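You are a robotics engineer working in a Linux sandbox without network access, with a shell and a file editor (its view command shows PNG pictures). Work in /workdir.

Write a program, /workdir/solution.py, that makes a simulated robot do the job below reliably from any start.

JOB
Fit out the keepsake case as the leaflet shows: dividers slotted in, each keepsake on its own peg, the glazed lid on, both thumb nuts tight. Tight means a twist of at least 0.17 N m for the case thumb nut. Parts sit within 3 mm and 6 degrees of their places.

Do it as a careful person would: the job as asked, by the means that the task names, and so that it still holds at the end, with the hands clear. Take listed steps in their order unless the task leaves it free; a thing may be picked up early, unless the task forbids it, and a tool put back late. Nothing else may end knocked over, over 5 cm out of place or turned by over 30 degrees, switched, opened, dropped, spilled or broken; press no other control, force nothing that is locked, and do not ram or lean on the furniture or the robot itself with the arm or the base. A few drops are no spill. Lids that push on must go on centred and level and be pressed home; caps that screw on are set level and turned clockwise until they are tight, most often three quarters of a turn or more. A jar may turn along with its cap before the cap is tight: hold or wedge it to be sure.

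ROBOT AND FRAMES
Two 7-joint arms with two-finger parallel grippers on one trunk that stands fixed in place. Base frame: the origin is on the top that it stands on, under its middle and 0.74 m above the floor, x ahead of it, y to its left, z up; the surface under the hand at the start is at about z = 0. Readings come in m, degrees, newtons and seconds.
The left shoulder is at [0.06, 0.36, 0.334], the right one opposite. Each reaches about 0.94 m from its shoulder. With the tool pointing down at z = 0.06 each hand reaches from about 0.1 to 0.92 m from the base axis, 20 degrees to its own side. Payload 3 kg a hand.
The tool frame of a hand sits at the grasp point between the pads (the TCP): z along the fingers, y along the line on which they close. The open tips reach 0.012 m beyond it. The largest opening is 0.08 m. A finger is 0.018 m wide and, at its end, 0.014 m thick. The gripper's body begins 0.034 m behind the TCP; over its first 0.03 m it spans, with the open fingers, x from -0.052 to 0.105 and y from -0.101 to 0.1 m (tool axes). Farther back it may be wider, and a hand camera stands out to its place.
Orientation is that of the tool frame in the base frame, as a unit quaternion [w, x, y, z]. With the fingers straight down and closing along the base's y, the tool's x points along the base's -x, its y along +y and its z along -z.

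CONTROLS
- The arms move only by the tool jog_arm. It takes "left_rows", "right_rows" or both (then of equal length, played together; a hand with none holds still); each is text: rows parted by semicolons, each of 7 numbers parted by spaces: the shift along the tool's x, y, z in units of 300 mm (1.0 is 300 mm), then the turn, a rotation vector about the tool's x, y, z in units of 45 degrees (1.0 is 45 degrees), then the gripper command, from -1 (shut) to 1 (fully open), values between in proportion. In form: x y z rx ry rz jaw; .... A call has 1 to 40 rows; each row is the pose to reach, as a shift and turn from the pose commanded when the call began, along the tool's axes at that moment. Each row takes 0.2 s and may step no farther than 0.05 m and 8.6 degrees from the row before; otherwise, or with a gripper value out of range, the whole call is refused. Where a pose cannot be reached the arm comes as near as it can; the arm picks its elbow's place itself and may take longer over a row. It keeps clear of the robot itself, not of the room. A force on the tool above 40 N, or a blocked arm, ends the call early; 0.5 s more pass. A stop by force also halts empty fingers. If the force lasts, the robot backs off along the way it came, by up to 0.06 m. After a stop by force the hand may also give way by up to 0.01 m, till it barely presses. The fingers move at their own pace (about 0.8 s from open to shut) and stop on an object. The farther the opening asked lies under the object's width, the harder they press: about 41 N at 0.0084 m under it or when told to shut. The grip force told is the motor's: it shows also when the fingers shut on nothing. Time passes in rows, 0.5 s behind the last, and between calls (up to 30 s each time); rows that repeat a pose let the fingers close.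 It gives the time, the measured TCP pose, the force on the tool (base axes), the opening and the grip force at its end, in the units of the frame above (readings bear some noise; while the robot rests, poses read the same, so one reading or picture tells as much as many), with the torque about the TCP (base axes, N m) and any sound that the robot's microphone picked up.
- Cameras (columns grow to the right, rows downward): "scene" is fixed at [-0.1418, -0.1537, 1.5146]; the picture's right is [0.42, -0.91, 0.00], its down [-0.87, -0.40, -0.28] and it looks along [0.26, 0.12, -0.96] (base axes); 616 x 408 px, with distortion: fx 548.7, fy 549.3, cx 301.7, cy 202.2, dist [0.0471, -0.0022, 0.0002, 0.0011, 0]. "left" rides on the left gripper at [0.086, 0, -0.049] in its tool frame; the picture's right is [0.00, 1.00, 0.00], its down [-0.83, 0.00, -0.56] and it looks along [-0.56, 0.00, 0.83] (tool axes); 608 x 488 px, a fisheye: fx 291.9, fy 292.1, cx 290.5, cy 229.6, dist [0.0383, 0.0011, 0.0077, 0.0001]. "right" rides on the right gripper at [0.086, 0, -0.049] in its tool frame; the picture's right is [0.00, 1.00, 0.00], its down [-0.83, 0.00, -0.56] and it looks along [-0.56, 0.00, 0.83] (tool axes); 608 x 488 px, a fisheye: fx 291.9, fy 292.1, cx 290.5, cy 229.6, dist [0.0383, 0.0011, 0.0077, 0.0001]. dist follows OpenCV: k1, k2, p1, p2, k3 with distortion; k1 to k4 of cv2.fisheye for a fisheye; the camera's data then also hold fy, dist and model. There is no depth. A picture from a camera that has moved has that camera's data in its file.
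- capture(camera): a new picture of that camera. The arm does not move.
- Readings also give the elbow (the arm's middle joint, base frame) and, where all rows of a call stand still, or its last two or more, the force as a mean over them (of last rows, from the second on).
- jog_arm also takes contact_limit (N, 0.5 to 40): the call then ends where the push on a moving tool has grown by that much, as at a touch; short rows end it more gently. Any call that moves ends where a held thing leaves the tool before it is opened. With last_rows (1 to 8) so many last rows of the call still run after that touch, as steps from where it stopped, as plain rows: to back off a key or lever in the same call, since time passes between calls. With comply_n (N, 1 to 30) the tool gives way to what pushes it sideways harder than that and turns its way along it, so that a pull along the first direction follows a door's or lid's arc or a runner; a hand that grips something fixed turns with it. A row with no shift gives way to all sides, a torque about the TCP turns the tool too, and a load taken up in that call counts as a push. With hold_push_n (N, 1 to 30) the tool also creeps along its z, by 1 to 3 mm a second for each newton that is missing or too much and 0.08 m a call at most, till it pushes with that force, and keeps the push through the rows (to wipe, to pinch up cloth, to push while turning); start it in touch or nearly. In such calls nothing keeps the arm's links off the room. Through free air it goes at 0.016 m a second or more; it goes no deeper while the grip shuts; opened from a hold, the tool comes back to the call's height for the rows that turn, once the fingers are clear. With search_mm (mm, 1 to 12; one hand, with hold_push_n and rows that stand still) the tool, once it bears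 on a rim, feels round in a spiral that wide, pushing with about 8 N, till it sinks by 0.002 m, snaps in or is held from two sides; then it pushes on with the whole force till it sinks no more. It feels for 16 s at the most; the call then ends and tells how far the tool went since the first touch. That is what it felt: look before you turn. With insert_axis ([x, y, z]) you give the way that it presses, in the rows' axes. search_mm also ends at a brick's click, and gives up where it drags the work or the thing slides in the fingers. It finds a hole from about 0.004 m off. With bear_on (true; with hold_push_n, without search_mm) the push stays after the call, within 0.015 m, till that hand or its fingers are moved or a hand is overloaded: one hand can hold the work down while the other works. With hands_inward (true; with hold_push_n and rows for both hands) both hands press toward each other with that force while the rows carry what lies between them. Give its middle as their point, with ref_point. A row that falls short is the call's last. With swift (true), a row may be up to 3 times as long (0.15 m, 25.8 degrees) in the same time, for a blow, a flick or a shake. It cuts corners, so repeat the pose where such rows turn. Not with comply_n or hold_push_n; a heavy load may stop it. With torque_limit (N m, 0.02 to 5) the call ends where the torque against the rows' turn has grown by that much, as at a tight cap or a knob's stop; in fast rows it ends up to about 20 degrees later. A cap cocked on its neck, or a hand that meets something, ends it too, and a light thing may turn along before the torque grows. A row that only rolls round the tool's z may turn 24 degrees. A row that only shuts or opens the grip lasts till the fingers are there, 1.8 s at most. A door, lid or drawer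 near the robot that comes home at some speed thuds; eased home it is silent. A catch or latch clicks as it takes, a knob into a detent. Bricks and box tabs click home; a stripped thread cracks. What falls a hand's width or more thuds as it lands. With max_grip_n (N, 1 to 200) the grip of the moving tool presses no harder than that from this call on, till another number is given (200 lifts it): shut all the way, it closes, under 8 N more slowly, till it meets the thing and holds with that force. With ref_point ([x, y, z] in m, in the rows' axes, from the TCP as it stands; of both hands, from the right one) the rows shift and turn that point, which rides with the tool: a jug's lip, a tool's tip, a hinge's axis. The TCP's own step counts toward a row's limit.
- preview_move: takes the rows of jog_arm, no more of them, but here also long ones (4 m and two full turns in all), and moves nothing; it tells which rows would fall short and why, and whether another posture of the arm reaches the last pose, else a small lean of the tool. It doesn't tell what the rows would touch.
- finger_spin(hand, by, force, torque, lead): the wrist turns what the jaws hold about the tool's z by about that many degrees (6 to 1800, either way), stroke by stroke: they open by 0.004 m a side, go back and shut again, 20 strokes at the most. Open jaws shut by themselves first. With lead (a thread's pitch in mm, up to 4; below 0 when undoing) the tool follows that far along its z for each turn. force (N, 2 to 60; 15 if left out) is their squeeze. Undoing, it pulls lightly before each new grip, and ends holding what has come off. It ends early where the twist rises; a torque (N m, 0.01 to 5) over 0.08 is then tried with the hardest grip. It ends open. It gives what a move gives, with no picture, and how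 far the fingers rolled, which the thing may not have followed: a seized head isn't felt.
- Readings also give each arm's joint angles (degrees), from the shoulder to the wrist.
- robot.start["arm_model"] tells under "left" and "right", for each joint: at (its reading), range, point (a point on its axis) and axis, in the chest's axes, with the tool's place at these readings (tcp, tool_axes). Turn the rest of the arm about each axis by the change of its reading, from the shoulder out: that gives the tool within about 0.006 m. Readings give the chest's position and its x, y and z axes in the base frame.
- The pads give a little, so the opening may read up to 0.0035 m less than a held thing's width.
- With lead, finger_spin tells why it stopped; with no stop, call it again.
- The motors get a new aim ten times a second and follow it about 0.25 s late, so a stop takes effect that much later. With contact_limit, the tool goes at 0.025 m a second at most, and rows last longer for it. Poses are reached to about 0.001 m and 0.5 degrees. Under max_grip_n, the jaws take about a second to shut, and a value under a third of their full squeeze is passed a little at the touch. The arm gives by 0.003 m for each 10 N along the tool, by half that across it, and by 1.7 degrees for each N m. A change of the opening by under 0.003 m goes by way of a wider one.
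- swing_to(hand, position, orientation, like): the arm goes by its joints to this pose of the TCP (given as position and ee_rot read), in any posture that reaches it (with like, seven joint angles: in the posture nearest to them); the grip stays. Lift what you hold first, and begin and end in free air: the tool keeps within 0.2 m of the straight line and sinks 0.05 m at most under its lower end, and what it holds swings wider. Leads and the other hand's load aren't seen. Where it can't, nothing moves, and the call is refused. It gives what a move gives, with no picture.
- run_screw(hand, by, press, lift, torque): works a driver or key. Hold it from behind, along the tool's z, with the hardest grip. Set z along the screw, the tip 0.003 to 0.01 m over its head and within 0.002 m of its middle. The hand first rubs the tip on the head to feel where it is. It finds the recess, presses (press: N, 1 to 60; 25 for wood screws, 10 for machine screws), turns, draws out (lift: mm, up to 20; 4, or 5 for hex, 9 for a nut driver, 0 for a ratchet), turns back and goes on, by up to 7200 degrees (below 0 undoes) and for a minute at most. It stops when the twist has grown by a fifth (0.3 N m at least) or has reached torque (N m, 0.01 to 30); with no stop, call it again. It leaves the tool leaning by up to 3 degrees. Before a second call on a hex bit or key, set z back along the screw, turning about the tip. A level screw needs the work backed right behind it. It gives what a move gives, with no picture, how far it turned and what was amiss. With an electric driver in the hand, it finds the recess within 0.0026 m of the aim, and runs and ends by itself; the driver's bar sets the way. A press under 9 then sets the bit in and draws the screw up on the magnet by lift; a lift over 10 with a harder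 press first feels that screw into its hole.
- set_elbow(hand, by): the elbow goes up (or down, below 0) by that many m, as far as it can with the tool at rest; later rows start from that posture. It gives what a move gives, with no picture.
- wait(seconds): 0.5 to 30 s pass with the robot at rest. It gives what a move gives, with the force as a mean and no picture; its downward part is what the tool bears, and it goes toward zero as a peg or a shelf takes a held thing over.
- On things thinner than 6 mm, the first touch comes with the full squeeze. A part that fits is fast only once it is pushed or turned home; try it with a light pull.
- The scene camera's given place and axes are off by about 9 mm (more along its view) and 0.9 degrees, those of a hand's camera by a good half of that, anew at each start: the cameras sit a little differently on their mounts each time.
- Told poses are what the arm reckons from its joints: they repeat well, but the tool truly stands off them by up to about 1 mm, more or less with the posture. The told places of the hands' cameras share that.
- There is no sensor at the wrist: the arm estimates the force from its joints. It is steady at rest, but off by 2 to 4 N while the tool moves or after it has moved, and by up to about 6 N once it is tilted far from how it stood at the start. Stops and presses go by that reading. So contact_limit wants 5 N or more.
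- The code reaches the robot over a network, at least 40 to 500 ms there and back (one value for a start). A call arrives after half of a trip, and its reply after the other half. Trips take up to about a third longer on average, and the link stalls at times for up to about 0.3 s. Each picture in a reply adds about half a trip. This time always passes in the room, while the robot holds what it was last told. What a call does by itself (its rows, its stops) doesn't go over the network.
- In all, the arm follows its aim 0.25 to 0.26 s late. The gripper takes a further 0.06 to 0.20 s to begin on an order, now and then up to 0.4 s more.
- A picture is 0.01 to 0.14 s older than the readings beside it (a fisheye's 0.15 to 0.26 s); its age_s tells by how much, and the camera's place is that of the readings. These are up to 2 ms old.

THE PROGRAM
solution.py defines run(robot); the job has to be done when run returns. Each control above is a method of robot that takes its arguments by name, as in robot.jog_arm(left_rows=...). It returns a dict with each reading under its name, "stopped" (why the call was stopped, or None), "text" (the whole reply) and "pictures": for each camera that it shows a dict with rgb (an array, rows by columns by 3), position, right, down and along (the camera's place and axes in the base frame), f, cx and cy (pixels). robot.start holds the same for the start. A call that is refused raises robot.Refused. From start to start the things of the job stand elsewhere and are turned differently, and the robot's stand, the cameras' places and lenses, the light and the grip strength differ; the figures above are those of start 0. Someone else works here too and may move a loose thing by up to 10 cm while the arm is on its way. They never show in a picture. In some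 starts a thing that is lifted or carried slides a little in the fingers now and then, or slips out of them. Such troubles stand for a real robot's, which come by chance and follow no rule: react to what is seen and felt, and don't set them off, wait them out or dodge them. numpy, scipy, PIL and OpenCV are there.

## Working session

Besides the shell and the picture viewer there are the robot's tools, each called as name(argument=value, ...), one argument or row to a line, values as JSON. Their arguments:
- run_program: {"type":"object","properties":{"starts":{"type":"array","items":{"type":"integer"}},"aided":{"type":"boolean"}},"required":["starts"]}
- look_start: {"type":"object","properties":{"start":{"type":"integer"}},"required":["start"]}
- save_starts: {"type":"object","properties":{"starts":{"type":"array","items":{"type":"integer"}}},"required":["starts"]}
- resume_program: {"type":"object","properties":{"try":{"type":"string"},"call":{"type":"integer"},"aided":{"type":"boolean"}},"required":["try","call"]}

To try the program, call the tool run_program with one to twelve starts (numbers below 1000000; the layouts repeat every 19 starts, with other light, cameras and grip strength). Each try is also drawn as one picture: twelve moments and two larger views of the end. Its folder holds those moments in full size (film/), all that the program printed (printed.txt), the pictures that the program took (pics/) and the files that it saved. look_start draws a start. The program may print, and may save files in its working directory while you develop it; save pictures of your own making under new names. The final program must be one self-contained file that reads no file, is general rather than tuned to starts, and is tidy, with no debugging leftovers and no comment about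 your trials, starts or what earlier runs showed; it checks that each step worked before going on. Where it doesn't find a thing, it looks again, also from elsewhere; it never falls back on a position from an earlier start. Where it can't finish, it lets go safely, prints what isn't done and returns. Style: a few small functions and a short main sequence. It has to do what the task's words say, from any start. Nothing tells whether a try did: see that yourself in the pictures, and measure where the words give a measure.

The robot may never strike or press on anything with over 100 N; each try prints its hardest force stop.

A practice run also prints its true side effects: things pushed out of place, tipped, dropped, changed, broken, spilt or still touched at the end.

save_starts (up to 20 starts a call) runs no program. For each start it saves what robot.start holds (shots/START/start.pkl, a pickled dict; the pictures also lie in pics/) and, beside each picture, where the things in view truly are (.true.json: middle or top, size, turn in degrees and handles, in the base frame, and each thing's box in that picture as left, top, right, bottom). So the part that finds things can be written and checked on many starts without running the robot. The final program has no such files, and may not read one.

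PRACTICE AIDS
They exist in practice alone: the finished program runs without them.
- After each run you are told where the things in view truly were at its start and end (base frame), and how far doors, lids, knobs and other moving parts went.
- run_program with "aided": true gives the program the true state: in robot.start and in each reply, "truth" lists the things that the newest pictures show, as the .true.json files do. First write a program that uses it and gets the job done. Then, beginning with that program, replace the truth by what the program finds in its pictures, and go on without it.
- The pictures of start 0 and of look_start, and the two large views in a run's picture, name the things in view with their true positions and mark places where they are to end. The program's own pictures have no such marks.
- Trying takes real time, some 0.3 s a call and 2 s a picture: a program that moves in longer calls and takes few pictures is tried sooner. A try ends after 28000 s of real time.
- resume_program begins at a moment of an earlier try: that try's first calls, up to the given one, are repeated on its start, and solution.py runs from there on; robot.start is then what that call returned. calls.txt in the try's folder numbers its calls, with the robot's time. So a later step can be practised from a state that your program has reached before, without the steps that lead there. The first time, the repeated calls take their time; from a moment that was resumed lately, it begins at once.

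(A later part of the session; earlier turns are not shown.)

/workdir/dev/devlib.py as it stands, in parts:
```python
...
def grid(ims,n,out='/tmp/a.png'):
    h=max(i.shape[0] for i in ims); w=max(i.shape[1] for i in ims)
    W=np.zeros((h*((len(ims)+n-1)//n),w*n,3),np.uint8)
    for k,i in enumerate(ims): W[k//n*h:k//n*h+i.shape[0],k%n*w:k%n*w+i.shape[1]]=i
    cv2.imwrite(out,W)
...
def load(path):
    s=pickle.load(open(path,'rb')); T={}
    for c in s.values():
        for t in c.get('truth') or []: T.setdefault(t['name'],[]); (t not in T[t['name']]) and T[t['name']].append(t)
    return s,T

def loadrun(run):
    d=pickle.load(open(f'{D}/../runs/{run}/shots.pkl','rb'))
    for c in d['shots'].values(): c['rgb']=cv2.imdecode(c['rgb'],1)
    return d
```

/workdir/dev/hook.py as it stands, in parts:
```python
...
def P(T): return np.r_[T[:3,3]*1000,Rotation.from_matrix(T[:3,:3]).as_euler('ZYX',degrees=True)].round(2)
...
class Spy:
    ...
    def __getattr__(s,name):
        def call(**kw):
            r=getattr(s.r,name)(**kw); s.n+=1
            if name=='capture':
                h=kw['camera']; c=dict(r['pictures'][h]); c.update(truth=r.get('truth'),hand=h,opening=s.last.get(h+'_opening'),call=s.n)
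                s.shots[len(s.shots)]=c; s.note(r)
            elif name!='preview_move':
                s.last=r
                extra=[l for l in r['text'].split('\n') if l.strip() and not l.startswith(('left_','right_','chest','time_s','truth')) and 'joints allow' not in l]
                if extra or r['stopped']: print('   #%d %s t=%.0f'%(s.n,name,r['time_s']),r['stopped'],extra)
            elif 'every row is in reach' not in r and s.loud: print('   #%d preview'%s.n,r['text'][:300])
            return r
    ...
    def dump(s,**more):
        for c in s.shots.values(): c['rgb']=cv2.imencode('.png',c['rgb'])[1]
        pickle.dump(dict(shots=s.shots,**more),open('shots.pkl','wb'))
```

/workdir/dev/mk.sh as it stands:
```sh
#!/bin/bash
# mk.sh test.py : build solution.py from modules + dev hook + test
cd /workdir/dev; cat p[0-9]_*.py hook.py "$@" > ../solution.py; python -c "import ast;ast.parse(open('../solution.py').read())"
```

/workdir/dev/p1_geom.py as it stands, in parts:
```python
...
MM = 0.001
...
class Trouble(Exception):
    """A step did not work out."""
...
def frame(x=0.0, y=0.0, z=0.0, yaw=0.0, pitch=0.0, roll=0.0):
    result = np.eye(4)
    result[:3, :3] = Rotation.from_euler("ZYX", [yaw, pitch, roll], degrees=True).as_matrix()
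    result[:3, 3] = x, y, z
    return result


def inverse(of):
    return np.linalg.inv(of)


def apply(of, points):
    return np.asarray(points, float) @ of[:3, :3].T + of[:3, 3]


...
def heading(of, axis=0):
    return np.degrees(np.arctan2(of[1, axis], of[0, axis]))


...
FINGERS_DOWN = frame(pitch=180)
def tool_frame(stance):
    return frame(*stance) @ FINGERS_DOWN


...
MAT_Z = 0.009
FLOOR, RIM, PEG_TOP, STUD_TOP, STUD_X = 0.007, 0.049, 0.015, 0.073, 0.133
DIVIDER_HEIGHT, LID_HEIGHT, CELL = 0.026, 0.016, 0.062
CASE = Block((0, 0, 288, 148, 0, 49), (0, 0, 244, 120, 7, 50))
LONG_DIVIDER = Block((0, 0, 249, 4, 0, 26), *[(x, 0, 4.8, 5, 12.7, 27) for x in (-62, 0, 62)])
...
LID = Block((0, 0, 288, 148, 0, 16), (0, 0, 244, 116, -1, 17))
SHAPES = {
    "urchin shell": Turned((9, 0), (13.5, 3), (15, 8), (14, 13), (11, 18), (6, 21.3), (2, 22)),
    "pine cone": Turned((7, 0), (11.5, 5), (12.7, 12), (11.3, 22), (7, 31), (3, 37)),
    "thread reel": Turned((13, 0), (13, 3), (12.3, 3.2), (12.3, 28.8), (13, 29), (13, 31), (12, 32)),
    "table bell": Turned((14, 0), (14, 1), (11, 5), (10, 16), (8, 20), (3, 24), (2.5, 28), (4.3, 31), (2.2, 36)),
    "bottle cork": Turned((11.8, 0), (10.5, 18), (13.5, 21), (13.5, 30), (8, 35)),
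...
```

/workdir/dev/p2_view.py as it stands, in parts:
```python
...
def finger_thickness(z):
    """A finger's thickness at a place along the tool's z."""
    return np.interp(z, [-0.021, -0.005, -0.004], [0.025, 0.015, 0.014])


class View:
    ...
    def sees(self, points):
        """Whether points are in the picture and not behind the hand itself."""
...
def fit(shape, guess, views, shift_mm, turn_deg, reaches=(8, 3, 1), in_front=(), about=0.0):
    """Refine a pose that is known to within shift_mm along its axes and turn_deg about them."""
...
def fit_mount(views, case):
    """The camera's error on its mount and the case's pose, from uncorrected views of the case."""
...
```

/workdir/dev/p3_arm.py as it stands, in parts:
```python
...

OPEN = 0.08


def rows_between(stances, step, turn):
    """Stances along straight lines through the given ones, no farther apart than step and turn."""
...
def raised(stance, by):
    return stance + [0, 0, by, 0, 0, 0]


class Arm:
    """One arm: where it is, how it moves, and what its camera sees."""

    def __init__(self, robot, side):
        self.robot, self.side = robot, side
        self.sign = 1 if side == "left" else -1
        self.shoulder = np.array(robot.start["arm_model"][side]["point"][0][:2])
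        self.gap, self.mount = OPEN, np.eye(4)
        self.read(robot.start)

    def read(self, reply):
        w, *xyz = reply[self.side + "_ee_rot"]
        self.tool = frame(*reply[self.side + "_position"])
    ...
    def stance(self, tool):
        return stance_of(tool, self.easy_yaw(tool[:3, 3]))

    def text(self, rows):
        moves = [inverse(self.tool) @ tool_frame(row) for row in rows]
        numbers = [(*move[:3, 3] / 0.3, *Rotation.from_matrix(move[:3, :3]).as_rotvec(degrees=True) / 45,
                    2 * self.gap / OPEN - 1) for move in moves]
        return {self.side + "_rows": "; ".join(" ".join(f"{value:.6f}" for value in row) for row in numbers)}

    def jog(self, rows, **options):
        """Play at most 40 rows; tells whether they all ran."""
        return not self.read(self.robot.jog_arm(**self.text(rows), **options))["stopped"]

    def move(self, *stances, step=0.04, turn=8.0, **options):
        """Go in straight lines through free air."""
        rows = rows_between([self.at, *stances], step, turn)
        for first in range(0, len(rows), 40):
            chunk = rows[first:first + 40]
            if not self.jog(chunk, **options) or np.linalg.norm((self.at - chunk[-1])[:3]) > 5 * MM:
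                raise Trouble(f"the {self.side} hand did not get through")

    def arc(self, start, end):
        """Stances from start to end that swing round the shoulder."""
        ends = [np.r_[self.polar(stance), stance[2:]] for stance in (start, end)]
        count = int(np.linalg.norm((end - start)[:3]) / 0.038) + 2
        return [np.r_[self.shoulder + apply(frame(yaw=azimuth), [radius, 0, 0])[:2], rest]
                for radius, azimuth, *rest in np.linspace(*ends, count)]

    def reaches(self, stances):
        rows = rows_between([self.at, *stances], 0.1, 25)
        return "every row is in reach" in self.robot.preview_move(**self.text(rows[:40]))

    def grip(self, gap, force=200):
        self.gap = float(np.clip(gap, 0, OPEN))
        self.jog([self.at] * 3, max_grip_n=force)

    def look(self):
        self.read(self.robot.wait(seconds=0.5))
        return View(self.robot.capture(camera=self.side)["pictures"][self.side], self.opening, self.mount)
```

resume_program(
  try="008_start0",
  call=147,
  aided=true,
)

```text
start 0: the program ran to its end; ended at 276 s after 70 calls; force stops 0; side effects: none; picture: runs/009_start0/film.png
truly, at the start (base frame, m): keepsake case middle [0.407, 0.115, 0.046], turned -90.0 degrees; long divider middle [0.289, 0.115, 0.022], turned -90.0 degrees; short divider middle [0.242, 0.195, 0.022], turned -90.0 degrees; short divider middle [0.242, 0.035, 0.022], turned -90.0 degrees; short divider middle [0.197, 0.115, 0.022], turned -90.0 degrees; urchin shell middle [0.271, -0.251, 0.011], turned 7.0 degrees; pine cone middle [0.385, -0.061, 0.028], turned -73.0 degrees; thread reel middle [0.131, 0.072, 0.016], turned 82.0 degrees; table bell middle [0.297, -0.053, 0.027], turned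 -177.0 degrees; bottle cork middle [0.472, -0.221, 0.027], turned -78.0 degrees; chess pawn middle [0.402, -0.107, 0.028], turned -66.0 degrees; toy lighthouse middle [0.176, -0.193, 0.028], turned -145.0 degrees; painted egg middle [0.115, -0.097, 0.017], turned 172.0 degrees; glazed case lid middle [0.368, 0.452, 0.017], turned -50.0 degrees; case thumb nut middle [0.453, -0.095, 0.014], turned 23.0 degrees; case thumb nut middle [0.4, -0.189, 0.014], turned -60.0 degrees
truly, at the end (base frame, m): keepsake case middle [0.407, 0.115, 0.046], turned -90.0 degrees; long divider middle [0.407, 0.115, 0.03], turned -90.0 degrees; short divider middle [0.407, 0.177, 0.03], turned 180.0 degrees; short divider middle [0.408, 0.053, 0.03], turned -180.0 degrees; short divider middle [0.407, 0.115, 0.03], turned -180.0 degrees; urchin shell middle [0.271, -0.251, 0.011], turned 7.0 degrees; pine cone middle [0.385, -0.061, 0.028], turned -72.0 degrees; thread reel middle [0.131, 0.072, 0.016], turned 82.0 degrees; table bell middle [0.297, -0.053, 0.027], turned -177.0 degrees; bottle cork middle [0.472, -0.221, 0.027], turned -78.0 degrees; chess pawn middle [0.402, -0.107, 0.028], turned -66.0 degrees; toy lighthouse middle [0.176, -0.193, 0.028], turned -145.0 degrees; painted egg middle [0.115, -0.097, 0.017], turned 172.0 degrees; glazed case lid middle [0.368, 0.452, 0.017], turned -49.0 degrees; case thumb nut middle [0.453, -0.095, 0.014], turned 23.0 degrees; case thumb nut middle [0.4, -0.189, 0.014], turned -60.0 degrees
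0.   0. ]
0 -1 [-0.   0.8 -0.2  0.   0.   0. ]
0 -1 [ 0.3  0.8 -0.2  0.   0.   0. ]
0 -1 [ 0.6  0.8 -0.2  0.   0.   0. ]
0 -1 [-0.2  0.4 -0.2  0.   0.   0. ]
0 -1 [ 0.2  0.3 -0.1  0.   0.   0. ]
0 -1 [ 0.5  0.3 -0.2  0.   0.   0. ]
1 1 [ 0.5  0.  -0.2  0.   0.   0. ]
1 1 [ 0.1  0.9 -0.2  0.   0.   0. ]
1 1 [ 0.1  0.5 -0.2  0.   0.   0. ]
1 1 [ 0.1  0.3 -0.2  0.   0.   0. ]
1 1 [ 0.1 -0.1 -0.2  0.   0.   0. ]
1 1 [-0.4  0.4 -0.2  0.   0.   0. ]
1 -1 [-0.3  0.6 -0.2  0.   0.   0. ]
1 -1 [ 0.   0.  -0.5  0.   0.   0. ]
1 -1 [ 0.   0.3 -0.4  0.   0.   0. ]
1 -1 [ 0.   0.6 -0.4  0.   0.   0. ]
1 -1 [ 0.   0.9 -0.4  0.   0.   0. ]
1 -1 [ 0.5  0.2 -0.5  0.   0.   0. ]
3 1 [ 0.4   0.2  -0.5  -0.15  0.    0.  ]
3 1 [ 0.5   0.2  -0.5   0.16 -0.    0.  ]
3 1 [ 0.4   0.2  -0.5   0.01 -0.    0.  ]
3 1 [ 0.4   0.2  -0.5  -0.14 -0.    0.  ]
3 1 [ 0.4   0.2  -0.5  -0.29 -0.    0.  ]
3 1 [ 0.4   0.2  -0.5   0.02 -0.    0.  ]
3 -1 [ 0.4   0.2  -0.6   0.17 -0.    0.  ]
3 -1 [ 0.3   0.2   0.5  -0.14 -0.    0.  ]
3 -1 [ 0.4   0.2   0.4   0.01 -0.    0.  ]
3 -1 [ 0.4   0.2   0.4   0.16 -0.    0.  ]
3 -1 [ 0.4   0.2   0.4  -0.15 -0.11 -0.  ]
3 -1 [ 0.4   0.2   0.4  -0.   -0.11 -0.  ]
big [-0.2   0.6   0.1  -0.11  0.11  0.11] [-0.3   0.3   0.1   0.    0.11  0.11]
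big [ 0.1  -0.1   0.4   0.11 -0.35  0.34] [ 0.   -0.1   0.4  -0.   -0.23  0.23]
big [ 0.4   0.4  -0.1  -0.   -0.11 -0.23] [ 0.2   0.4   0.1  -0.   -0.23 -0.12]
big [ 0.2   0.3   0.6  -0.   -0.34 -0.  ] [ 0.3   0.    0.5  -0.   -0.34 -0.12]
big [ 0.5   0.2   0.3  -0.34 -0.11 -0.23] [ 0.4   0.2   0.1  -0.34 -0.11 -0.23]
big [ 0.6   0.2   0.1   0.34 -0.12  0.  ] [ 0.6   0.1   0.    0.23 -0.12  0.  ]
small [ 0.2   0.   -0.1   0.11 -0.12  0.  ]
small [ 0.1   0.2   0.1   0.11 -0.12  0.  ]
small [ 0.3   0.5   0.   -0.12 -0.11 -0.12]
small [ 0.3   0.4  -0.1  -0.12 -0.11 -0.12]
small [ 0.3   0.5   0.   -0.12 -0.11 -0.12]
small [ 0.4   0.7   0.1  -0.12 -0.11 -0.12]
descent 0 [ 0.    0.5   0.2  -0.12 -0.11 -0.12]
descent 1 [ 0.4   0.5  -0.1  -0.12 -0.11 -0.  ]
descent 2 [ 0.2   0.1   0.1  -0.12 -0.11 -0.12]
descent 0 [ 0.5  -0.2   0.   -0.12 -0.11 -0.12]
descent 1 [-0.1  -0.1   0.5  -0.12 -0.11 -0.  ]
descent 2 [ 0.6  -0.1   0.4  -0.12 -0.11 -0.12]
descent 0 [ 0.3   0.2  -0.3  -0.12 -0.11 -0.12]
descent 1 [ 0.9   0.5   0.3  -0.12 -0.11 -0.12]
descent 2 [ 0.7   0.1   0.3  -0.12 -0.11 -0.12]
descent 0 [-0.3   0.   -0.3  -0.12 -0.11 -0.12]
descent 1 [ 0.5   0.3  -0.6  -0.12 -0.11 -0.12]
descent 2 [ 0.7  -0.3  -0.2  -0.12 -0.11 -0.12]
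```

```bash
cd /workdir; head -8 runs/009_start0/printed.txt; ls runs dev
```

```text
0 1 [ 0.2  0.4 -0.1  0.   0.   0. ]
0 1 [-0.1  0.4  0.   0.   0.   0. ]
0 1 [-0.4  0.4 -0.1  0.   0.   0. ]
0 1 [ 0.3  0.7 -0.2  0.   0.   0. ]
0 1 [-0.   0.8 -0.2  0.   0.   0. ]
0 1 [-0.3  0.8 -0.2  0.   0.   0. ]
0 -1 [-0.   0.8 -0.2  0.   0.   0. ]
0 -1 [ 0.3  0.8 -0.2  0.   0.   0. ]
dev:
base.py
cal0.npy
devlib.py
e1.py
e2.py
e3.py
e4.py
hook.py
m1.py
m2.py
m3.py
m4.py
m5.py
m6.py
mk.sh
p1_geom.py
p2_view.py
p3_arm.py
show.py
t1.py
vis.py
x1.py
x2.py

runs:
002_start0
003_start0
004_start0
005_start16
006_start0
007_start1
007_start4
008_start0
009_start0
```

```bash
cd /workdir/dev; python - <<'E'
s=open('p3_arm.py').read()
s=s.replace('''OPEN = 0.08
''','''OPEN = 0.08
SLACK = np.array([0.5 * MM] * 3 + [0.3] * 3)
''')
s=s.replace('''"""One arm: where it is, how it moves, and what its camera sees."""''','''"""One arm. Its measured stance (at) stays within SLACK of the one last asked for (aim)."""''')
s=s.replace('''        self.read(robot.start)

''','''        self.read(robot.start)
        self.aim = self.at

''')
s=s.replace("moves = [inverse(self.tool) @ tool_frame(row) for row in rows]","moves = [inverse(tool_frame(self.aim)) @ tool_frame(row) for row in rows]")
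a=s.index('    def jog('); b=s.index('    def arc(')
s=s[:a]+'''    def jog(self, rows, **options):
        """Play rows; tells whether they all ran."""
        for first in range(0, len(rows), 40):
            chunk = rows[first:first + 40]
            stopped = self.read(self.robot.jog_arm(**self.text(chunk), **options))["stopped"]
            astray = np.any(np.abs(self.at - chunk[-1]) > 16 * SLACK)
            self.aim = self.at if stopped or astray or "hold_push_n" in options else chunk[-1]
            if stopped or astray:
                return False
        return True

    def move(self, *stances, step=0.04, turn=8.0, **options):
        """Go in straight lines through free air."""
        if not self.jog(rows_between([self.aim, *stances], step, turn), **options):
            raise Trouble(f"the {self.side} hand did not get through")
        self.aim = self.at + np.clip(self.aim - self.at, -SLACK, SLACK)

'''+s[b:]
s=s.replace("rows_between([self.at, *stances], 0.1, 25)","rows_between([self.aim, *stances], 0.1, 25)").replace("self.jog([self.at] * 3","self.jog([self.aim] * 3")
open('p3_arm.py','w').write(s)
s=open('p1_geom.py').read()
s=s.replace("FLOOR, RIM, PEG_TOP, STUD_TOP, STUD_X = 0.007,","FLOOR, RIM, PEG_TOP, STUD_TOP, STUD_X = 0.008,").replace("(0, 0, 244, 120, 7, 50)","(0, 0, 244, 120, 8, 50)")
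open('p1_geom.py','w').write(s)
E
cat > xbase.py <<'E'
def calibrate(arm, case):
    x,y=case[:2,3]; s=-arm.sign; views=[]
    for p in [(x+.04,y,.2,0,15,0),(x+.01,y,.115,0,10,0),(x,y+s*.045,.125,s*90,0,0),(x,y-s*.045,.125,-s*70,0,0)]:
        arm.move(np.array(p)); views.append(arm.look())
    arm.mount,f=fit_mount(views,case); print('mount',P(arm.mount),P(f.pose),f[1:])
    return f.pose
def run(robot):
    robot=Spy(robot); L,R=Arm(robot,'left'),Arm(robot,'right')
    try: main(robot,L,R)
    except Exception:
        import traceback; print(traceback.format_exc())
    robot.dump(mount=dict(left=L.mount,right=R.mount))
def S(*a): return np.array([*a,0,0,0][:6],float)
def goto(a,st,z=.14):
    a.move(raised(a.aim,max(0,z-a.aim[2]))); a.move(*a.arc(a.aim,raised(st,max(0,z-st[2]))),st)
def park(a): goto(a,S(.40,a.sign*.55,.38),.2)
def mm(v): return (v*[1e3,1e3,1e3,1,1,1]).round(2)
def mount(p): return frame(*np.array(p[:3])*MM,*p[3:])
E
cat > x3.py <<'E'
def main(robot,L,R):
    R.mount=mount([3.27,-2.87,-3.75,-0.6,0.37,0.22]); case=frame(.407,.115,.009,-90)
    R.gap=0
    goto(R,S(.30,.115,.10,-90+180))
    for z in (8,0,-5,-10,-15,-20,-26):
        R.move(S(.30,.115,.09,90)); case=fit(CASE,case,[R.look()],(3,3,.3),(.1,.1,1)).pose
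        wall=case[0,3]-.074
        t=finger_thickness(z*MM)
        R.move(S(wall-t-.009,.115,.09,90),S(wall-t-.009,.115,.058+z*MM,90))
        f0=R.force.copy(); out=[]
        for k in range(9):
            R.jog([R.aim+[.0015,0,0,0,0,0]]*2); out.append((round((wall-R.at[0])*1e3,1),round((R.at-R.aim)[0]*1e3,1),round((R.force-f0)[0],1)))
            if (R.force-f0)[0]<-7: break
        at=R.at.copy()
        R.move(R.aim-[.008,0,0,0,0,0],S(.30,.115,.09,90)); c2=fit(CASE,case,[R.look()],(3,3,.3),(.1,.1,1)).pose
        print('z',z,'visual',t*1e3,'case moved',round((c2-case)[0,3]*1e3,2),'t',round((c2[0,3]-.074-at[0])*1e3,1),[tuple(map(float,o)) for o in out]); case=c2
    park(R)
    case=calibrate(L,case)
    L.gap=.05
    for name,xy,yaw,hs in (('urchin shell',(.271,-.251),-90,(29,27,25,23,21,18)),('painted egg',(.115,-.097),-90,(39,35,31,28,25))):
        pose=frame(*xy,0); sh=SHAPES[name]
        for h in hs:
            L.gap=.05; goto(L,S(*pose[:2,3],.07,yaw),.07 if h!=hs[0] else .14); v=L.look()
            f=fit(sh,pose,[v],(3,3,.1),(.1,.1,.01)); pose=frame(*f.pose[:2,3],0)
            L.move(S(*pose[:2,3],h*MM,yaw),step=.02); L.grip(0,15); L.grip(0,15); o=L.opening
            L.move(raised(L.aim,.015),step=.005); L.look()
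            print(name,h,P(f.pose),f[1:],'opening',o,L.opening,robot.truth[name][0]['foot_top_z'],robot.truth[name][0]['tilt'])
            L.move(raised(L.aim,-.015),step=.005); L.grip(.05)
E
./mk.sh xbase.py x3.py
```

```text
(no output)
```

resume_program(
  try="008_start0",
  call=147,
  aided=true,
)

```text
start 0: the program ran to its end; ended at 443 s after 220 calls; force stops 1, the hardest at 40 N; side effects: none; picture: runs/010_start0/film.png
truly, at the start (base frame, m): keepsake case middle [0.407, 0.115, 0.046], turned -90.0 degrees; long divider middle [0.289, 0.115, 0.022], turned -90.0 degrees; short divider middle [0.242, 0.195, 0.022], turned -90.0 degrees; short divider middle [0.242, 0.035, 0.022], turned -90.0 degrees; short divider middle [0.197, 0.115, 0.022], turned -90.0 degrees; urchin shell middle [0.271, -0.251, 0.011], turned 7.0 degrees; pine cone middle [0.385, -0.061, 0.028], turned -73.0 degrees; thread reel middle [0.131, 0.072, 0.016], turned 82.0 degrees; table bell middle [0.297, -0.053, 0.027], turned -177.0 degrees; bottle cork middle [0.472, -0.221, 0.027], turned -78.0 degrees; chess pawn middle [0.402, -0.107, 0.028], turned -66.0 degrees; toy lighthouse middle [0.176, -0.193, 0.028], turned -145.0 degrees; painted egg middle [0.115, -0.097, 0.017], turned 172.0 degrees; glazed case lid middle [0.368, 0.452, 0.017], turned -50.0 degrees; case thumb nut middle [0.453, -0.095, 0.014], turned 23.0 degrees; case thumb nut middle [0.4, -0.189, 0.014], turned -60.0 degrees
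truly, at the end (base frame, m): keepsake case middle [0.413, 0.116, 0.046], turned -90.0 degrees; long divider middle [0.414, 0.116, 0.03], turned -90.0 degrees; short divider middle [0.414, 0.178, 0.03], turned 180.0 degrees; short divider middle [0.414, 0.054, 0.03], turned -180.0 degrees; short divider middle [0.414, 0.116, 0.03], turned -180.0 degrees; urchin shell middle [0.263, -0.251, 0.011], turned 11.0 degrees; pine cone middle [0.385, -0.061, 0.028], turned -72.0 degrees; table bell middle [0.297, -0.053, 0.027], turned -177.0 degrees; bottle cork middle [0.472, -0.221, 0.027], turned -78.0 degrees; chess pawn middle [0.402, -0.107, 0.028], turned -66.0 degrees; toy lighthouse middle [0.176, -0.193, 0.028], turned -145.0 degrees; painted egg middle [0.112, -0.096, 0.017], turned -180.0 degrees; glazed case lid middle [0.368, 0.452, 0.017], turned -49.0 degrees; case thumb nut middle [0.453, -0.095, 0.014], turned 23.0 degrees; case thumb nut middle [0.4, -0.189, 0.014], turned -60.0 degrees; keepsake project board middle [0.347, 0.115, 0.01], turned -90.0 degrees
0.696078431372549), 102) opening 0.0 0.0 [0.0, 0.022] 0
urchin shell 25 [ 266.65 -251.75   -0.     -0.     -0.     -0.  ] (np.float64(0.7647058823529411), 102) opening 0.0283 0.0283 [0.015, 0.037] 0
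urchin shell 23 [ 265.59 -252.15    0.01   -0.     -0.     -0.  ] (np.float64(0.7281553398058253), 103) opening 0.0284 0.0284 [0.015, 0.038] 1
urchin shell 21 [ 264.4  -252.33    0.01    0.     -0.     -0.  ] (np.float64(0.6568627450980392), 102) opening 0.029 0.029 [0.015, 0.037] 0
urchin shell 18 [ 263.76 -252.42    0.01    0.     -0.     -0.  ] (np.float64(0.7156862745098039), 102) opening 0.0292 0.0292 [0.014, 0.039] 4
   #207 jog_arm t=427 stopped in row 3 (left hand): the force on the tool passed its limit at 40 N (the readings are from after the stop); the commanded pose is now the measured one ['stops so far: 1, the hardest at 40 N', 'stopped in row 3 (left hand): the force on the tool passed its limit at 40 N (the readings are from after the stop); the commanded pose is now the measured one']
   #208 jog_arm t=428 None ['stops so far: 1, the hardest at 40 N']
   #209 wait t=429 None ['stops so far: 1, the hardest at 40 N']
painted egg 39 [113.36 -96.17  -0.    -0.     0.    -0.01] (np.float64(0.7755102040816326), 147) opening 0.0 0.0 [0.0, 0.035] 0
   #211 jog_arm t=431 None ['stops so far: 1, the hardest at 40 N']
   #212 jog_arm t=432 None ['stops so far: 1, the hardest at 40 N']
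   #213 jog_arm t=433 None ['stops so far: 1, the hardest at 40 N']
   #214 jog_arm t=434 None ['stops so far: 1, the hardest at 40 N']
   #215 wait t=435 None ['stops so far: 1, the hardest at 40 N']
   #217 jog_arm t=437 None ['stops so far: 1, the hardest at 40 N']
   #218 jog_arm t=440 None ['stops so far: 1, the hardest at 40 N']
   #219 jog_arm t=441 None ['stops so far: 1, the hardest at 40 N']
   #220 jog_arm t=443 stopped in row 3 (left hand): the held thing left the tool; the commanded pose is now the measured one ['stops so far: 1, the hardest at 40 N', 'stopped in row 3 (left hand): the held thing left the tool; the commanded pose is now the measured one']
Traceback (most recent call last):
  File "solution.py", line 449, in run
    try: main(robot,L,R)
         ~~~~^^^^^^^^^^^
  File "solution.py", line 484, in main
    L.move(raised(L.aim,.015),step=.005); L.look()
    ~~~~~~^^^^^^^^^^^^^^^^^^^^^^^^^^^^^^
  File "solution.py", line 391, in move
    raise Trouble(f"the {self.side} hand did not get through")
<run_path>.Trouble: the left hand did not get through
```

```bash
cd /workdir; cat $(ls -d runs/* | tail -1)/printed.txt | sed 's/np.float64//g' | cut -c1-260
```

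```text
z 8 visual 14.0 case moved 0.98 t 12.5 [(21.0, 0.5, -0.7), (20.2, -0.2, -0.8), (18.1, 0.4, -1.2), (17.0, 0.0, -1.6), (15.2, 0.3, -2.0), (14.1, -0.1, -2.0), (13.0, -0.5, -2.9), (12.7, -1.7, -6.5), (11.5, -2.0, -6.6)]
z 0 visual 14.0 case moved 1.07 t 12.4 [(21.6, -0.6, 0.0), (20.1, -0.6, -0.6), (18.5, -0.5, 0.1), (17.0, -0.5, -0.1), (15.4, -0.4, 0.1), (14.1, -0.6, 1.0), (13.0, -1.0, -0.4), (12.7, -2.2, -5.5), (11.3, -2.3, -6.1)]
z -5 visual 15.0 case moved 0.1 t 12.9 [(22.7, -0.2, 0.0), (21.3, -0.3, 0.1), (19.9, -0.4, -0.4), (18.2, -0.2, -1.2), (17.3, -0.8, -0.7), (15.0, -0.0, 0.5), (13.4, 0.1, -1.2), (12.9, -0.9, -1.7), (12.8, -2.3, -6.5)]
z -10 visual 18.125 case moved 0.84 t 16.7 [(26.1, -0.5, -0.5), (24.3, -0.2, -0.4), (22.4, 0.2, -0.3), (21.5, -0.4, -0.5), (20.1, -0.5, 0.3), (18.5, -0.4, -0.6), (17.0, -0.4, -1.3), (16.9, -1.8, -5.9), (15.8, -2.2, -5.8)]
z -15 visual 21.249999999999996 case moved 0.72 t 19.2 [(29.3, -0.5, -0.1), (27.6, -0.3, -0.5), (25.7, 0.1, -0.9), (24.7, -0.4, -0.6), (22.7, 0.1, -0.2), (21.6, -0.3, -0.6), (19.9, -0.1, -0.7), (19.8, -1.5, -2.2), (18.5, -1.7, -6.3)]
z -20 visual 24.375 case moved 0.89 t 22.7 [(31.8, 0.1, 0.2), (30.8, -0.4, 0.4), (28.9, -0.0, 0.9), (27.7, -0.3, -0.4), (25.8, 0.1, 0.1), (24.9, -0.5, 0.8), (23.4, -0.5, 2.1), (23.1, -1.7, -1.3), (21.8, -1.9, -4.9)]
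z -26 visual 25.0 case moved 1.35 t 23.3 [(32.7, -0.2, -0.1), (30.8, 0.2, 0.3), (29.9, -0.4, 0.1), (27.9, 0.1, 0.2), (26.6, -0.1, 0.2), (25.3, -0.3, -0.3), (23.8, -0.3, -2.2), (23.7, -1.7, -4.7), (22.0, -1.5, -6.5)]
mount [-1.22 -2.09  7.95  1.19 -0.36 -0.42] [413.17 115.5    8.99 -91.01   0.31  -0.44] ((0.8632286995515696), 892)
urchin shell 29 [ 270.99 -251.76    0.01   -0.     -0.      0.  ] ((0.75), 104) opening 0.0 0.0 [0.0, 0.022] 0
urchin shell 27 [ 268.93 -251.77   -0.     -0.     -0.     -0.  ] ((0.696078431372549), 102) opening 0.0 0.0 [0.0, 0.022] 0
urchin shell 25 [ 266.65 -251.75   -0.     -0.     -0.     -0.  ] ((0.7647058823529411), 102) opening 0.0283 0.0283 [0.015, 0.037] 0
urchin shell 23 [ 265.59 -252.15    0.01   -0.     -0.     -0.  ] ((0.7281553398058253), 103) opening 0.0284 0.0284 [0.015, 0.038] 1
urchin shell 21 [ 264.4  -252.33    0.01    0.     -0.     -0.  ] ((0.6568627450980392), 102) opening 0.029 0.029 [0.015, 0.037] 0
urchin shell 18 [ 263.76 -252.42    0.01    0.     -0.     -0.  ] ((0.7156862745098039), 102) opening 0.0292 0.0292 [0.014, 0.039] 4
   #207 jog_arm t=427 stopped in row 3 (left hand): the force on the tool passed its limit at 40 N (the readings are from after the stop); the commanded pose is now the measured one ['stops so far: 1, the hardest at 40 N', 'stopped in row 3 (left hand): the fo
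   #208 jog_arm t=428 None ['stops so far: 1, the hardest at 40 N']
   #209 wait t=429 None ['stops so far: 1, the hardest at 40 N']
painted egg 39 [113.36 -96.17  -0.    -0.     0.    -0.01] ((0.7755102040816326), 147) opening 0.0 0.0 [0.0, 0.035] 0
   #211 jog_arm t=431 None ['stops so far: 1, the hardest at 40 N']
   #212 jog_arm t=432 None ['stops so far: 1, the hardest at 40 N']
   #213 jog_arm t=433 None ['stops so far: 1, the hardest at 40 N']
   #214 jog_arm t=434 None ['stops so far: 1, the hardest at 40 N']
   #215 wait t=435 None ['stops so far: 1, the hardest at 40 N']
   #217 jog_arm t=437 None ['stops so far: 1, the hardest at 40 N']
   #218 jog_arm t=440 None ['stops so far: 1, the hardest at 40 N']
   #219 jog_arm t=441 None ['stops so far: 1, the hardest at 40 N']
   #220 jog_arm t=443 stopped in row 3 (left hand): the held thing left the tool; the commanded pose is now the measured one ['stops so far: 1, the hardest at 40 N', 'stopped in row 3 (left hand): the held thing left the tool; the commanded pose is now the mea
Traceback (most recent call last):
  File "solution.py", line 449, in run
    try: main(robot,L,R)
         ~~~~^^^^^^^^^^^
  File "solution.py", line 484, in main
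    L.move(raised(L.aim,.015),step=.005); L.look()
    ~~~~~~^^^^^^^^^^^^^^^^^^^^^^^^^^^^^^
  File "solution.py", line 391, in move
    raise Trouble(f"the {self.side} hand did not get through")
<run_path>.Trouble: the left hand did not get through
```

```bash
cd /workdir; ls runs/010_start0 runs/010_start0/film; sed -n '200,212p' runs/010_start0/calls.txt; cd dev; python - <<'E'
from devlib import *
d=loadrun('010_start0'); s=d['shots']; print([(k,c['call']) for k,c in s.items()][-6:])
ks=list(s)[-3:]
ims=[np.ascontiguousarray(s[k]['rgb'][::-1,::-1,::-1]) for k in ks]
import glob
f=sorted(glob.glob('../runs/010_start0/film/*'))[-1]; ims.append(cv2.imread(f)); print(f)
s4,T=load('../runs/004_start0/shots.pkl')
ims+= [np.ascontiguousarray(s4[k]['rgb'][::-1,::-1,::-1]) for k in ('mast0','mast1')]
grid(ims,3)
E
```

```text
runs/010_start0:
calls.txt
film
film.png
pics
printed.txt
shots.pkl
solution.py

runs/010_start0/film:
00_186s.png
01_208s.png
02_219s.png
03_243s.png
04_256s.png
05_285s.png
06_304s.png
07_338s.png
08_357s.png
09_397s.png
10_419s.png
11_443s.png
200 237.8 s capture
201 239.2 s jog_arm
202 240.2 s jog_arm
203 241.2 s jog_arm
204 242.2 s jog_arm
205 243.2 s jog_arm
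206 244.2 s jog_arm
207 245.2 s jog_arm
208 246.1 s jog_arm
209 247.1 s jog_arm
210 248.1 s jog_arm
211 249.3 s jog_arm
212 250.4 s wait
[(27, 186), (28, 192), (29, 198), (30, 204), (31, 210), (32, 216)]
../runs/010_start0/film/11_443s.png
```

View /tmp/a.png

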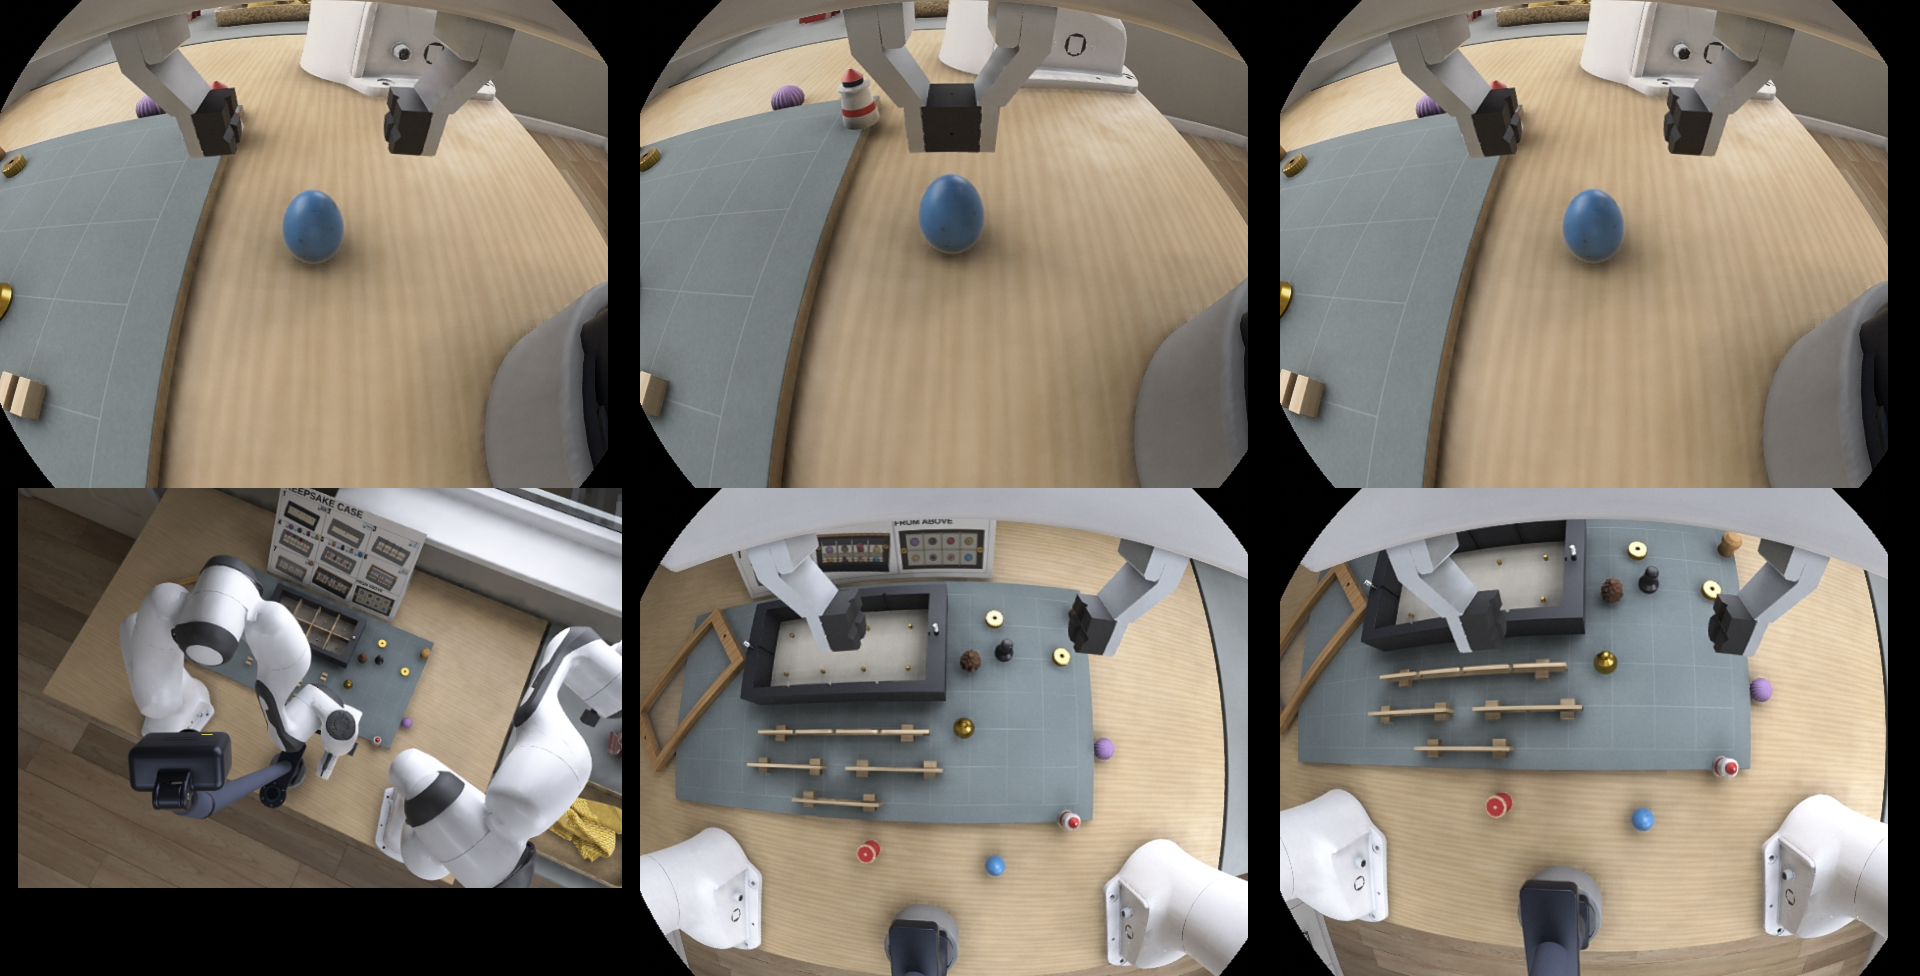

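```bash
cd /workdir/dev
sed -i "s/'time_s','truth')) and/'time_s','truth','stops so far')) and/" hook.py
cat >> xbase.py <<'E'
def level(p,z=MAT_Z): return frame(*p[:2,3],z,heading(p))
def say(tag,a,ref=None): print(tag,'at',mm(a.at),'lag',mm(a.at-(a.aim if ref is None else ref)),'F',a.force,'open',a.opening,'#',a.robot.n)
E
cat > x4.py <<'E'
def main(robot,L,R):
    R.mount=mount([3.27,-2.87,-3.75,-0.6,0.37,0.22]); case=frame(.407,.115,.009,-90)
    park(R); case=calibrate(L,case)
    lid=frame(.368,.452,.009,-49.5); vs=[]
    for p in (S(.42,.45,.2,0,15),S(.40,.45,.15,-60,10)):
        goto(L,p); vs.append(L.look())
    f=fit(LID,lid,vs,(3,3,1),(1,1,2)); lid=f.pose; print('lid',P(lid),f[1:])
    g=lid@frame(0,.066,.016+.003,0)@FINGERS_DOWN; st=L.stance(g); L.gap=.036
    goto(L,raised(st,.02),.1); L.look()
    ok=L.jog(rows_between([L.aim,raised(st,-.009)],.001,8),contact_limit=6); say('touch glass',L)
    L.move(raised(L.at,.0015)); v=L.look(); L.grip(0); L.grip(0); say('gripped',L); v=L.look()
    held=inverse(v.tool)@lid; f=fit(LID,lid,[v],(1,1,.5),(.5,.5,.5)); print('on ground',P(inverse(lid)@f.pose),f[1:])
    L.move(raised(L.aim,.02),step=.004); say('lifted',L); print(robot.last['left_wrist_torque']); L.move(raised(L.aim,.08),step=.02); v=L.look()
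    f=fit(LID,v.tool@held,[v],(1,1,3),(3,1,1)); print('in air',P(inverse(v.tool@held)@f.pose),f[1:],robot.truth['glazed case lid']); held=inverse(v.tool)@f.pose
    goal=frame(z=RIM+.024+.008)
    goto(L,L.stance(case@goal@inverse(held))+[0,0,0,0,0,0],.13)
    for i in range(2):
        v=L.look()
        f=fit(LID,v.tool@held,[v],(.5,.5,1),(1,.3,.3),(3,1)); held=inverse(v.tool)@f.pose
        c=fit(CASE,level(case),[v],(1,1,.5),(.15,.15,.3),(3,1),in_front=[(LID,f.pose)])
        print('hover err',P(inverse(c.pose@goal)@f.pose),'case',P(c.pose),c[1:],f[1:],robot.truth['glazed case lid'])
        L.move(L.stance(c.pose@goal@inverse(f.pose)@L.tool))
    top=L.aim.copy(); st=raised(top,-.013)
    L.jog(rows_between([top,st],.001,8),contact_limit=6); say('entry',L,st); L.look()
    if L.at[2]-st[2]>.002:
        L.jog([L.aim]*2,hold_push_n=8,search_mm=2); say('search',L,st); L.look()
    st=raised(L.aim,top[2]-.032-.002-L.aim[2])
    L.jog(rows_between([L.aim,st],.0015,8),contact_limit=12); say('down',L,st)
    L.grip(.03); L.move(raised(L.aim,.08)); L.look(); print(robot.truth['glazed case lid'],robot.truth['keepsake case'])
    park(L); print('NUTS from',robot.n)
    sh=SHAPES['thumb nut']
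    for xy,sx in (((.453,-.095),1),((.4,-.189),-1)):
        pose=frame(*xy,MAT_Z); R.gap=.04
        goto(R,S(xy[0]+.07,xy[1],.10)); vs=[R.look()]; R.move(S(*xy,.06)); vs.append(R.look())
        f=fit(sh,pose,vs,(3,3,1),(.1,.1,.01)); pose=f.pose; print('nut',P(pose),f[1:])
        R.move(S(*pose[:2,3],pose[2,3]+.0135),step=.02); R.grip(0); R.grip(0); v=R.look(); held=inverse(v.tool)@pose; print('held',P(held),R.opening)
        held=frame(held[0,3],0,held[2,3])@FINGERS_DOWN
        stud=apply(case,[sx*STUD_X,0,STUD_TOP]); goto(R,S(*stud[:2],stud[2]+.0135+.02),.13)
        v=R.look(); c=fit(LID,case@frame(z=RIM),[v],(2,2,.5),(.15,.15,.3)); print('lid seen',P(c.pose),c[1:])
        st=R.stance(frame(*stud)@inverse(held)); R.move(raised(st,.004)); R.look()
        R.jog(rows_between([R.aim,raised(st,-.008)],.0007,8),contact_limit=6); say('on stud',R,st); R.look(); print(robot.truth['case thumb nut'])
        for k in range(3):
            r=R.read(robot.finger_spin(hand='right',by=720,force=20,torque=.25,lead=1.0)); R.aim=R.at; say('spun',R,st); R.gap=.04; R.look(); print(robot.truth['case thumb nut'])
            if k==0: print({k:v for k,v in r.items() if not k.startswith(('left','right_j','chest')) and k not in('text','truth')})
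        R.grip(.04); R.move(raised(R.aim,.05)); R.look()
E
./mk.sh xbase.py x4.py
```

```text
(no output)
```

resume_program(
  try="008_start0",
  call=147,
  aided=true,
)

```text
start 0: the program ran to its end; ended at 284 s after 64 calls; force stops 1, the hardest at 40 N; side effects: kc lid is still touched; picture: runs/011_start0/film.png
truly, at the start (base frame, m): keepsake case middle [0.407, 0.115, 0.046], turned -90.0 degrees; long divider middle [0.289, 0.115, 0.022], turned -90.0 degrees; short divider middle [0.242, 0.195, 0.022], turned -90.0 degrees; short divider middle [0.242, 0.035, 0.022], turned -90.0 degrees; short divider middle [0.197, 0.115, 0.022], turned -90.0 degrees; urchin shell middle [0.271, -0.251, 0.011], turned 7.0 degrees; pine cone middle [0.385, -0.061, 0.028], turned -73.0 degrees; thread reel middle [0.131, 0.072, 0.016], turned 82.0 degrees; table bell middle [0.297, -0.053, 0.027], turned -177.0 degrees; bottle cork middle [0.472, -0.221, 0.027], turned -78.0 degrees; chess pawn middle [0.402, -0.107, 0.028], turned -66.0 degrees; toy lighthouse middle [0.176, -0.193, 0.028], turned -145.0 degrees; painted egg middle [0.115, -0.097, 0.017], turned 172.0 degrees; glazed case lid middle [0.368, 0.452, 0.017], turned -50.0 degrees; case thumb nut middle [0.453, -0.095, 0.014], turned 23.0 degrees; case thumb nut middle [0.4, -0.189, 0.014], turned -60.0 degrees
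truly, at the end (base frame, m): keepsake case middle [0.407, 0.115, 0.046], turned -90.0 degrees; long divider middle [0.407, 0.115, 0.03], turned -90.0 degrees; short divider middle [0.407, 0.177, 0.03], turned 180.0 degrees; short divider middle [0.408, 0.053, 0.03], turned -180.0 degrees; short divider middle [0.407, 0.115, 0.03], turned -180.0 degrees; urchin shell middle [0.271, -0.251, 0.011], turned 7.0 degrees; pine cone middle [0.385, -0.061, 0.028], turned -72.0 degrees; thread reel middle [0.131, 0.072, 0.016], turned 82.0 degrees; table bell middle [0.297, -0.053, 0.027], turned -177.0 degrees; bottle cork middle [0.472, -0.221, 0.027], turned -78.0 degrees; chess pawn middle [0.402, -0.107, 0.028], turned -66.0 degrees; toy lighthouse middle [0.176, -0.193, 0.028], turned -145.0 degrees; painted egg middle [0.115, -0.097, 0.017], turned 172.0 degrees; glazed case lid middle [0.407, 0.116, 0.067], turned -90.0 degrees; case thumb nut middle [0.453, -0.095, 0.014], turned 23.0 degrees; case thumb nut middle [0.4, -0.189, 0.014], turned -60.0 degrees
5   0.06] lag [ 0.4  -0.3  -0.3   0.    0.1  -0.05] F [-0.1 -0.2 -2.6] open 0.0157 # 35
[0.3, 0.05, -0.21]
in air [-0.13 -0.36 -2.23 -0.01  0.22  2.43] (np.float64(0.9692307692307692), 65) [{'name': 'glazed case lid', 'centre': [0.367, 0.452, 0.118], 'size': [0.288, 0.148, 0.016], 'yaw': -50.0, 'tilt': 0, 'foot_top_z': [0.109, 0.127]}]
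hover err [-0.07 -2.89 -0.39 -0.23 -0.13 -0.06] case [407.28 115.49   9.34 -90.19  -0.04  -0.02] (np.float64(0.5670103092783505), 97) (np.float64(0.9692307692307692), 65) [{'name': 'glazed case lid', 'centre': [0.405, 0.115, 0.101], 'size': [0.288, 0.148, 0.016], 'yaw': -90.0, 'tilt': 3, 'foot_top_z': [0.09, 0.113]}]
hover err [-0.13 -0.54  0.02 -0.2  -0.17 -0.08] case [407.46 115.6    9.24 -90.22  -0.01  -0.01] (np.float64(0.5876288659793815), 97) (np.float64(0.9846153846153847), 65) [{'name': 'glazed case lid', 'centre': [0.407, 0.115, 0.102], 'size': [0.288, 0.148, 0.016], 'yaw': -90.0, 'tilt': 3, 'foot_top_z': [0.09, 0.114]}]
entry at [473.8  115.4   94.6  -90.16  -0.33  -2.27] lag [-0.5  -0.45  0.32 -0.2  -0.16 -0.08] F [ 0.4 -1.1 -1.2] open 0.0157 # 47
down at [474.1  115.6   75.8  -90.16  -0.17  -2.27] lag [-0.2  -0.25  2.52 -0.2  -0.   -0.08] F [-3.1 -0.3  5.5] open 0.0157 # 50
[{'name': 'glazed case lid', 'centre': [0.407, 0.115, 0.067], 'size': [0.288, 0.148, 0.016], 'yaw': -90.0, 'tilt': 0, 'foot_top_z': [0.059, 0.075]}] [{'name': 'keepsake case', 'centre': [0.407, 0.115, 0.046], 'size': [0.288, 0.148, 0.073], 'yaw': -90.0, 'tilt': 0, 'foot_top_z': [0.009, 0.082]}]
NUTS from 56
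nut [453.09 -95.56   8.31  -0.    -0.01   0.01] (np.float64(0.8167539267015707), 191)
   #64 jog_arm t=284 stopped in row 2 (right hand): the force on the tool passed its limit at 40 N (the readings are from after the stop); the commanded pose is now the measured one ['stopped in row 2 (right hand): the force on the tool passed its limit at 40 N (the readings are from after the stop); the commanded pose is now the measured one']
Traceback (most recent call last):
  File "solution.py", line 449, in run
    try: main(robot,L,R)
         ~~~~^^^^^^^^^^^
  File "solution.py", line 496, in main
    R.move(S(*pose[:2,3],pose[2,3]+.0135),step=.02); R.grip(0); R.grip(0); v=R.look(); held=inverse(v.tool)@pose; print('held',P(held),R.opening)
    ~~~~~~^^^^^^^^^^^^^^^^^^^^^^^^^^^^^^^^^^^^^^^^^
  File "solution.py", line 391, in move
    raise Trouble(f"the {self.side} hand did not get through")
<run_path>.Trouble: the right hand did not get through
```

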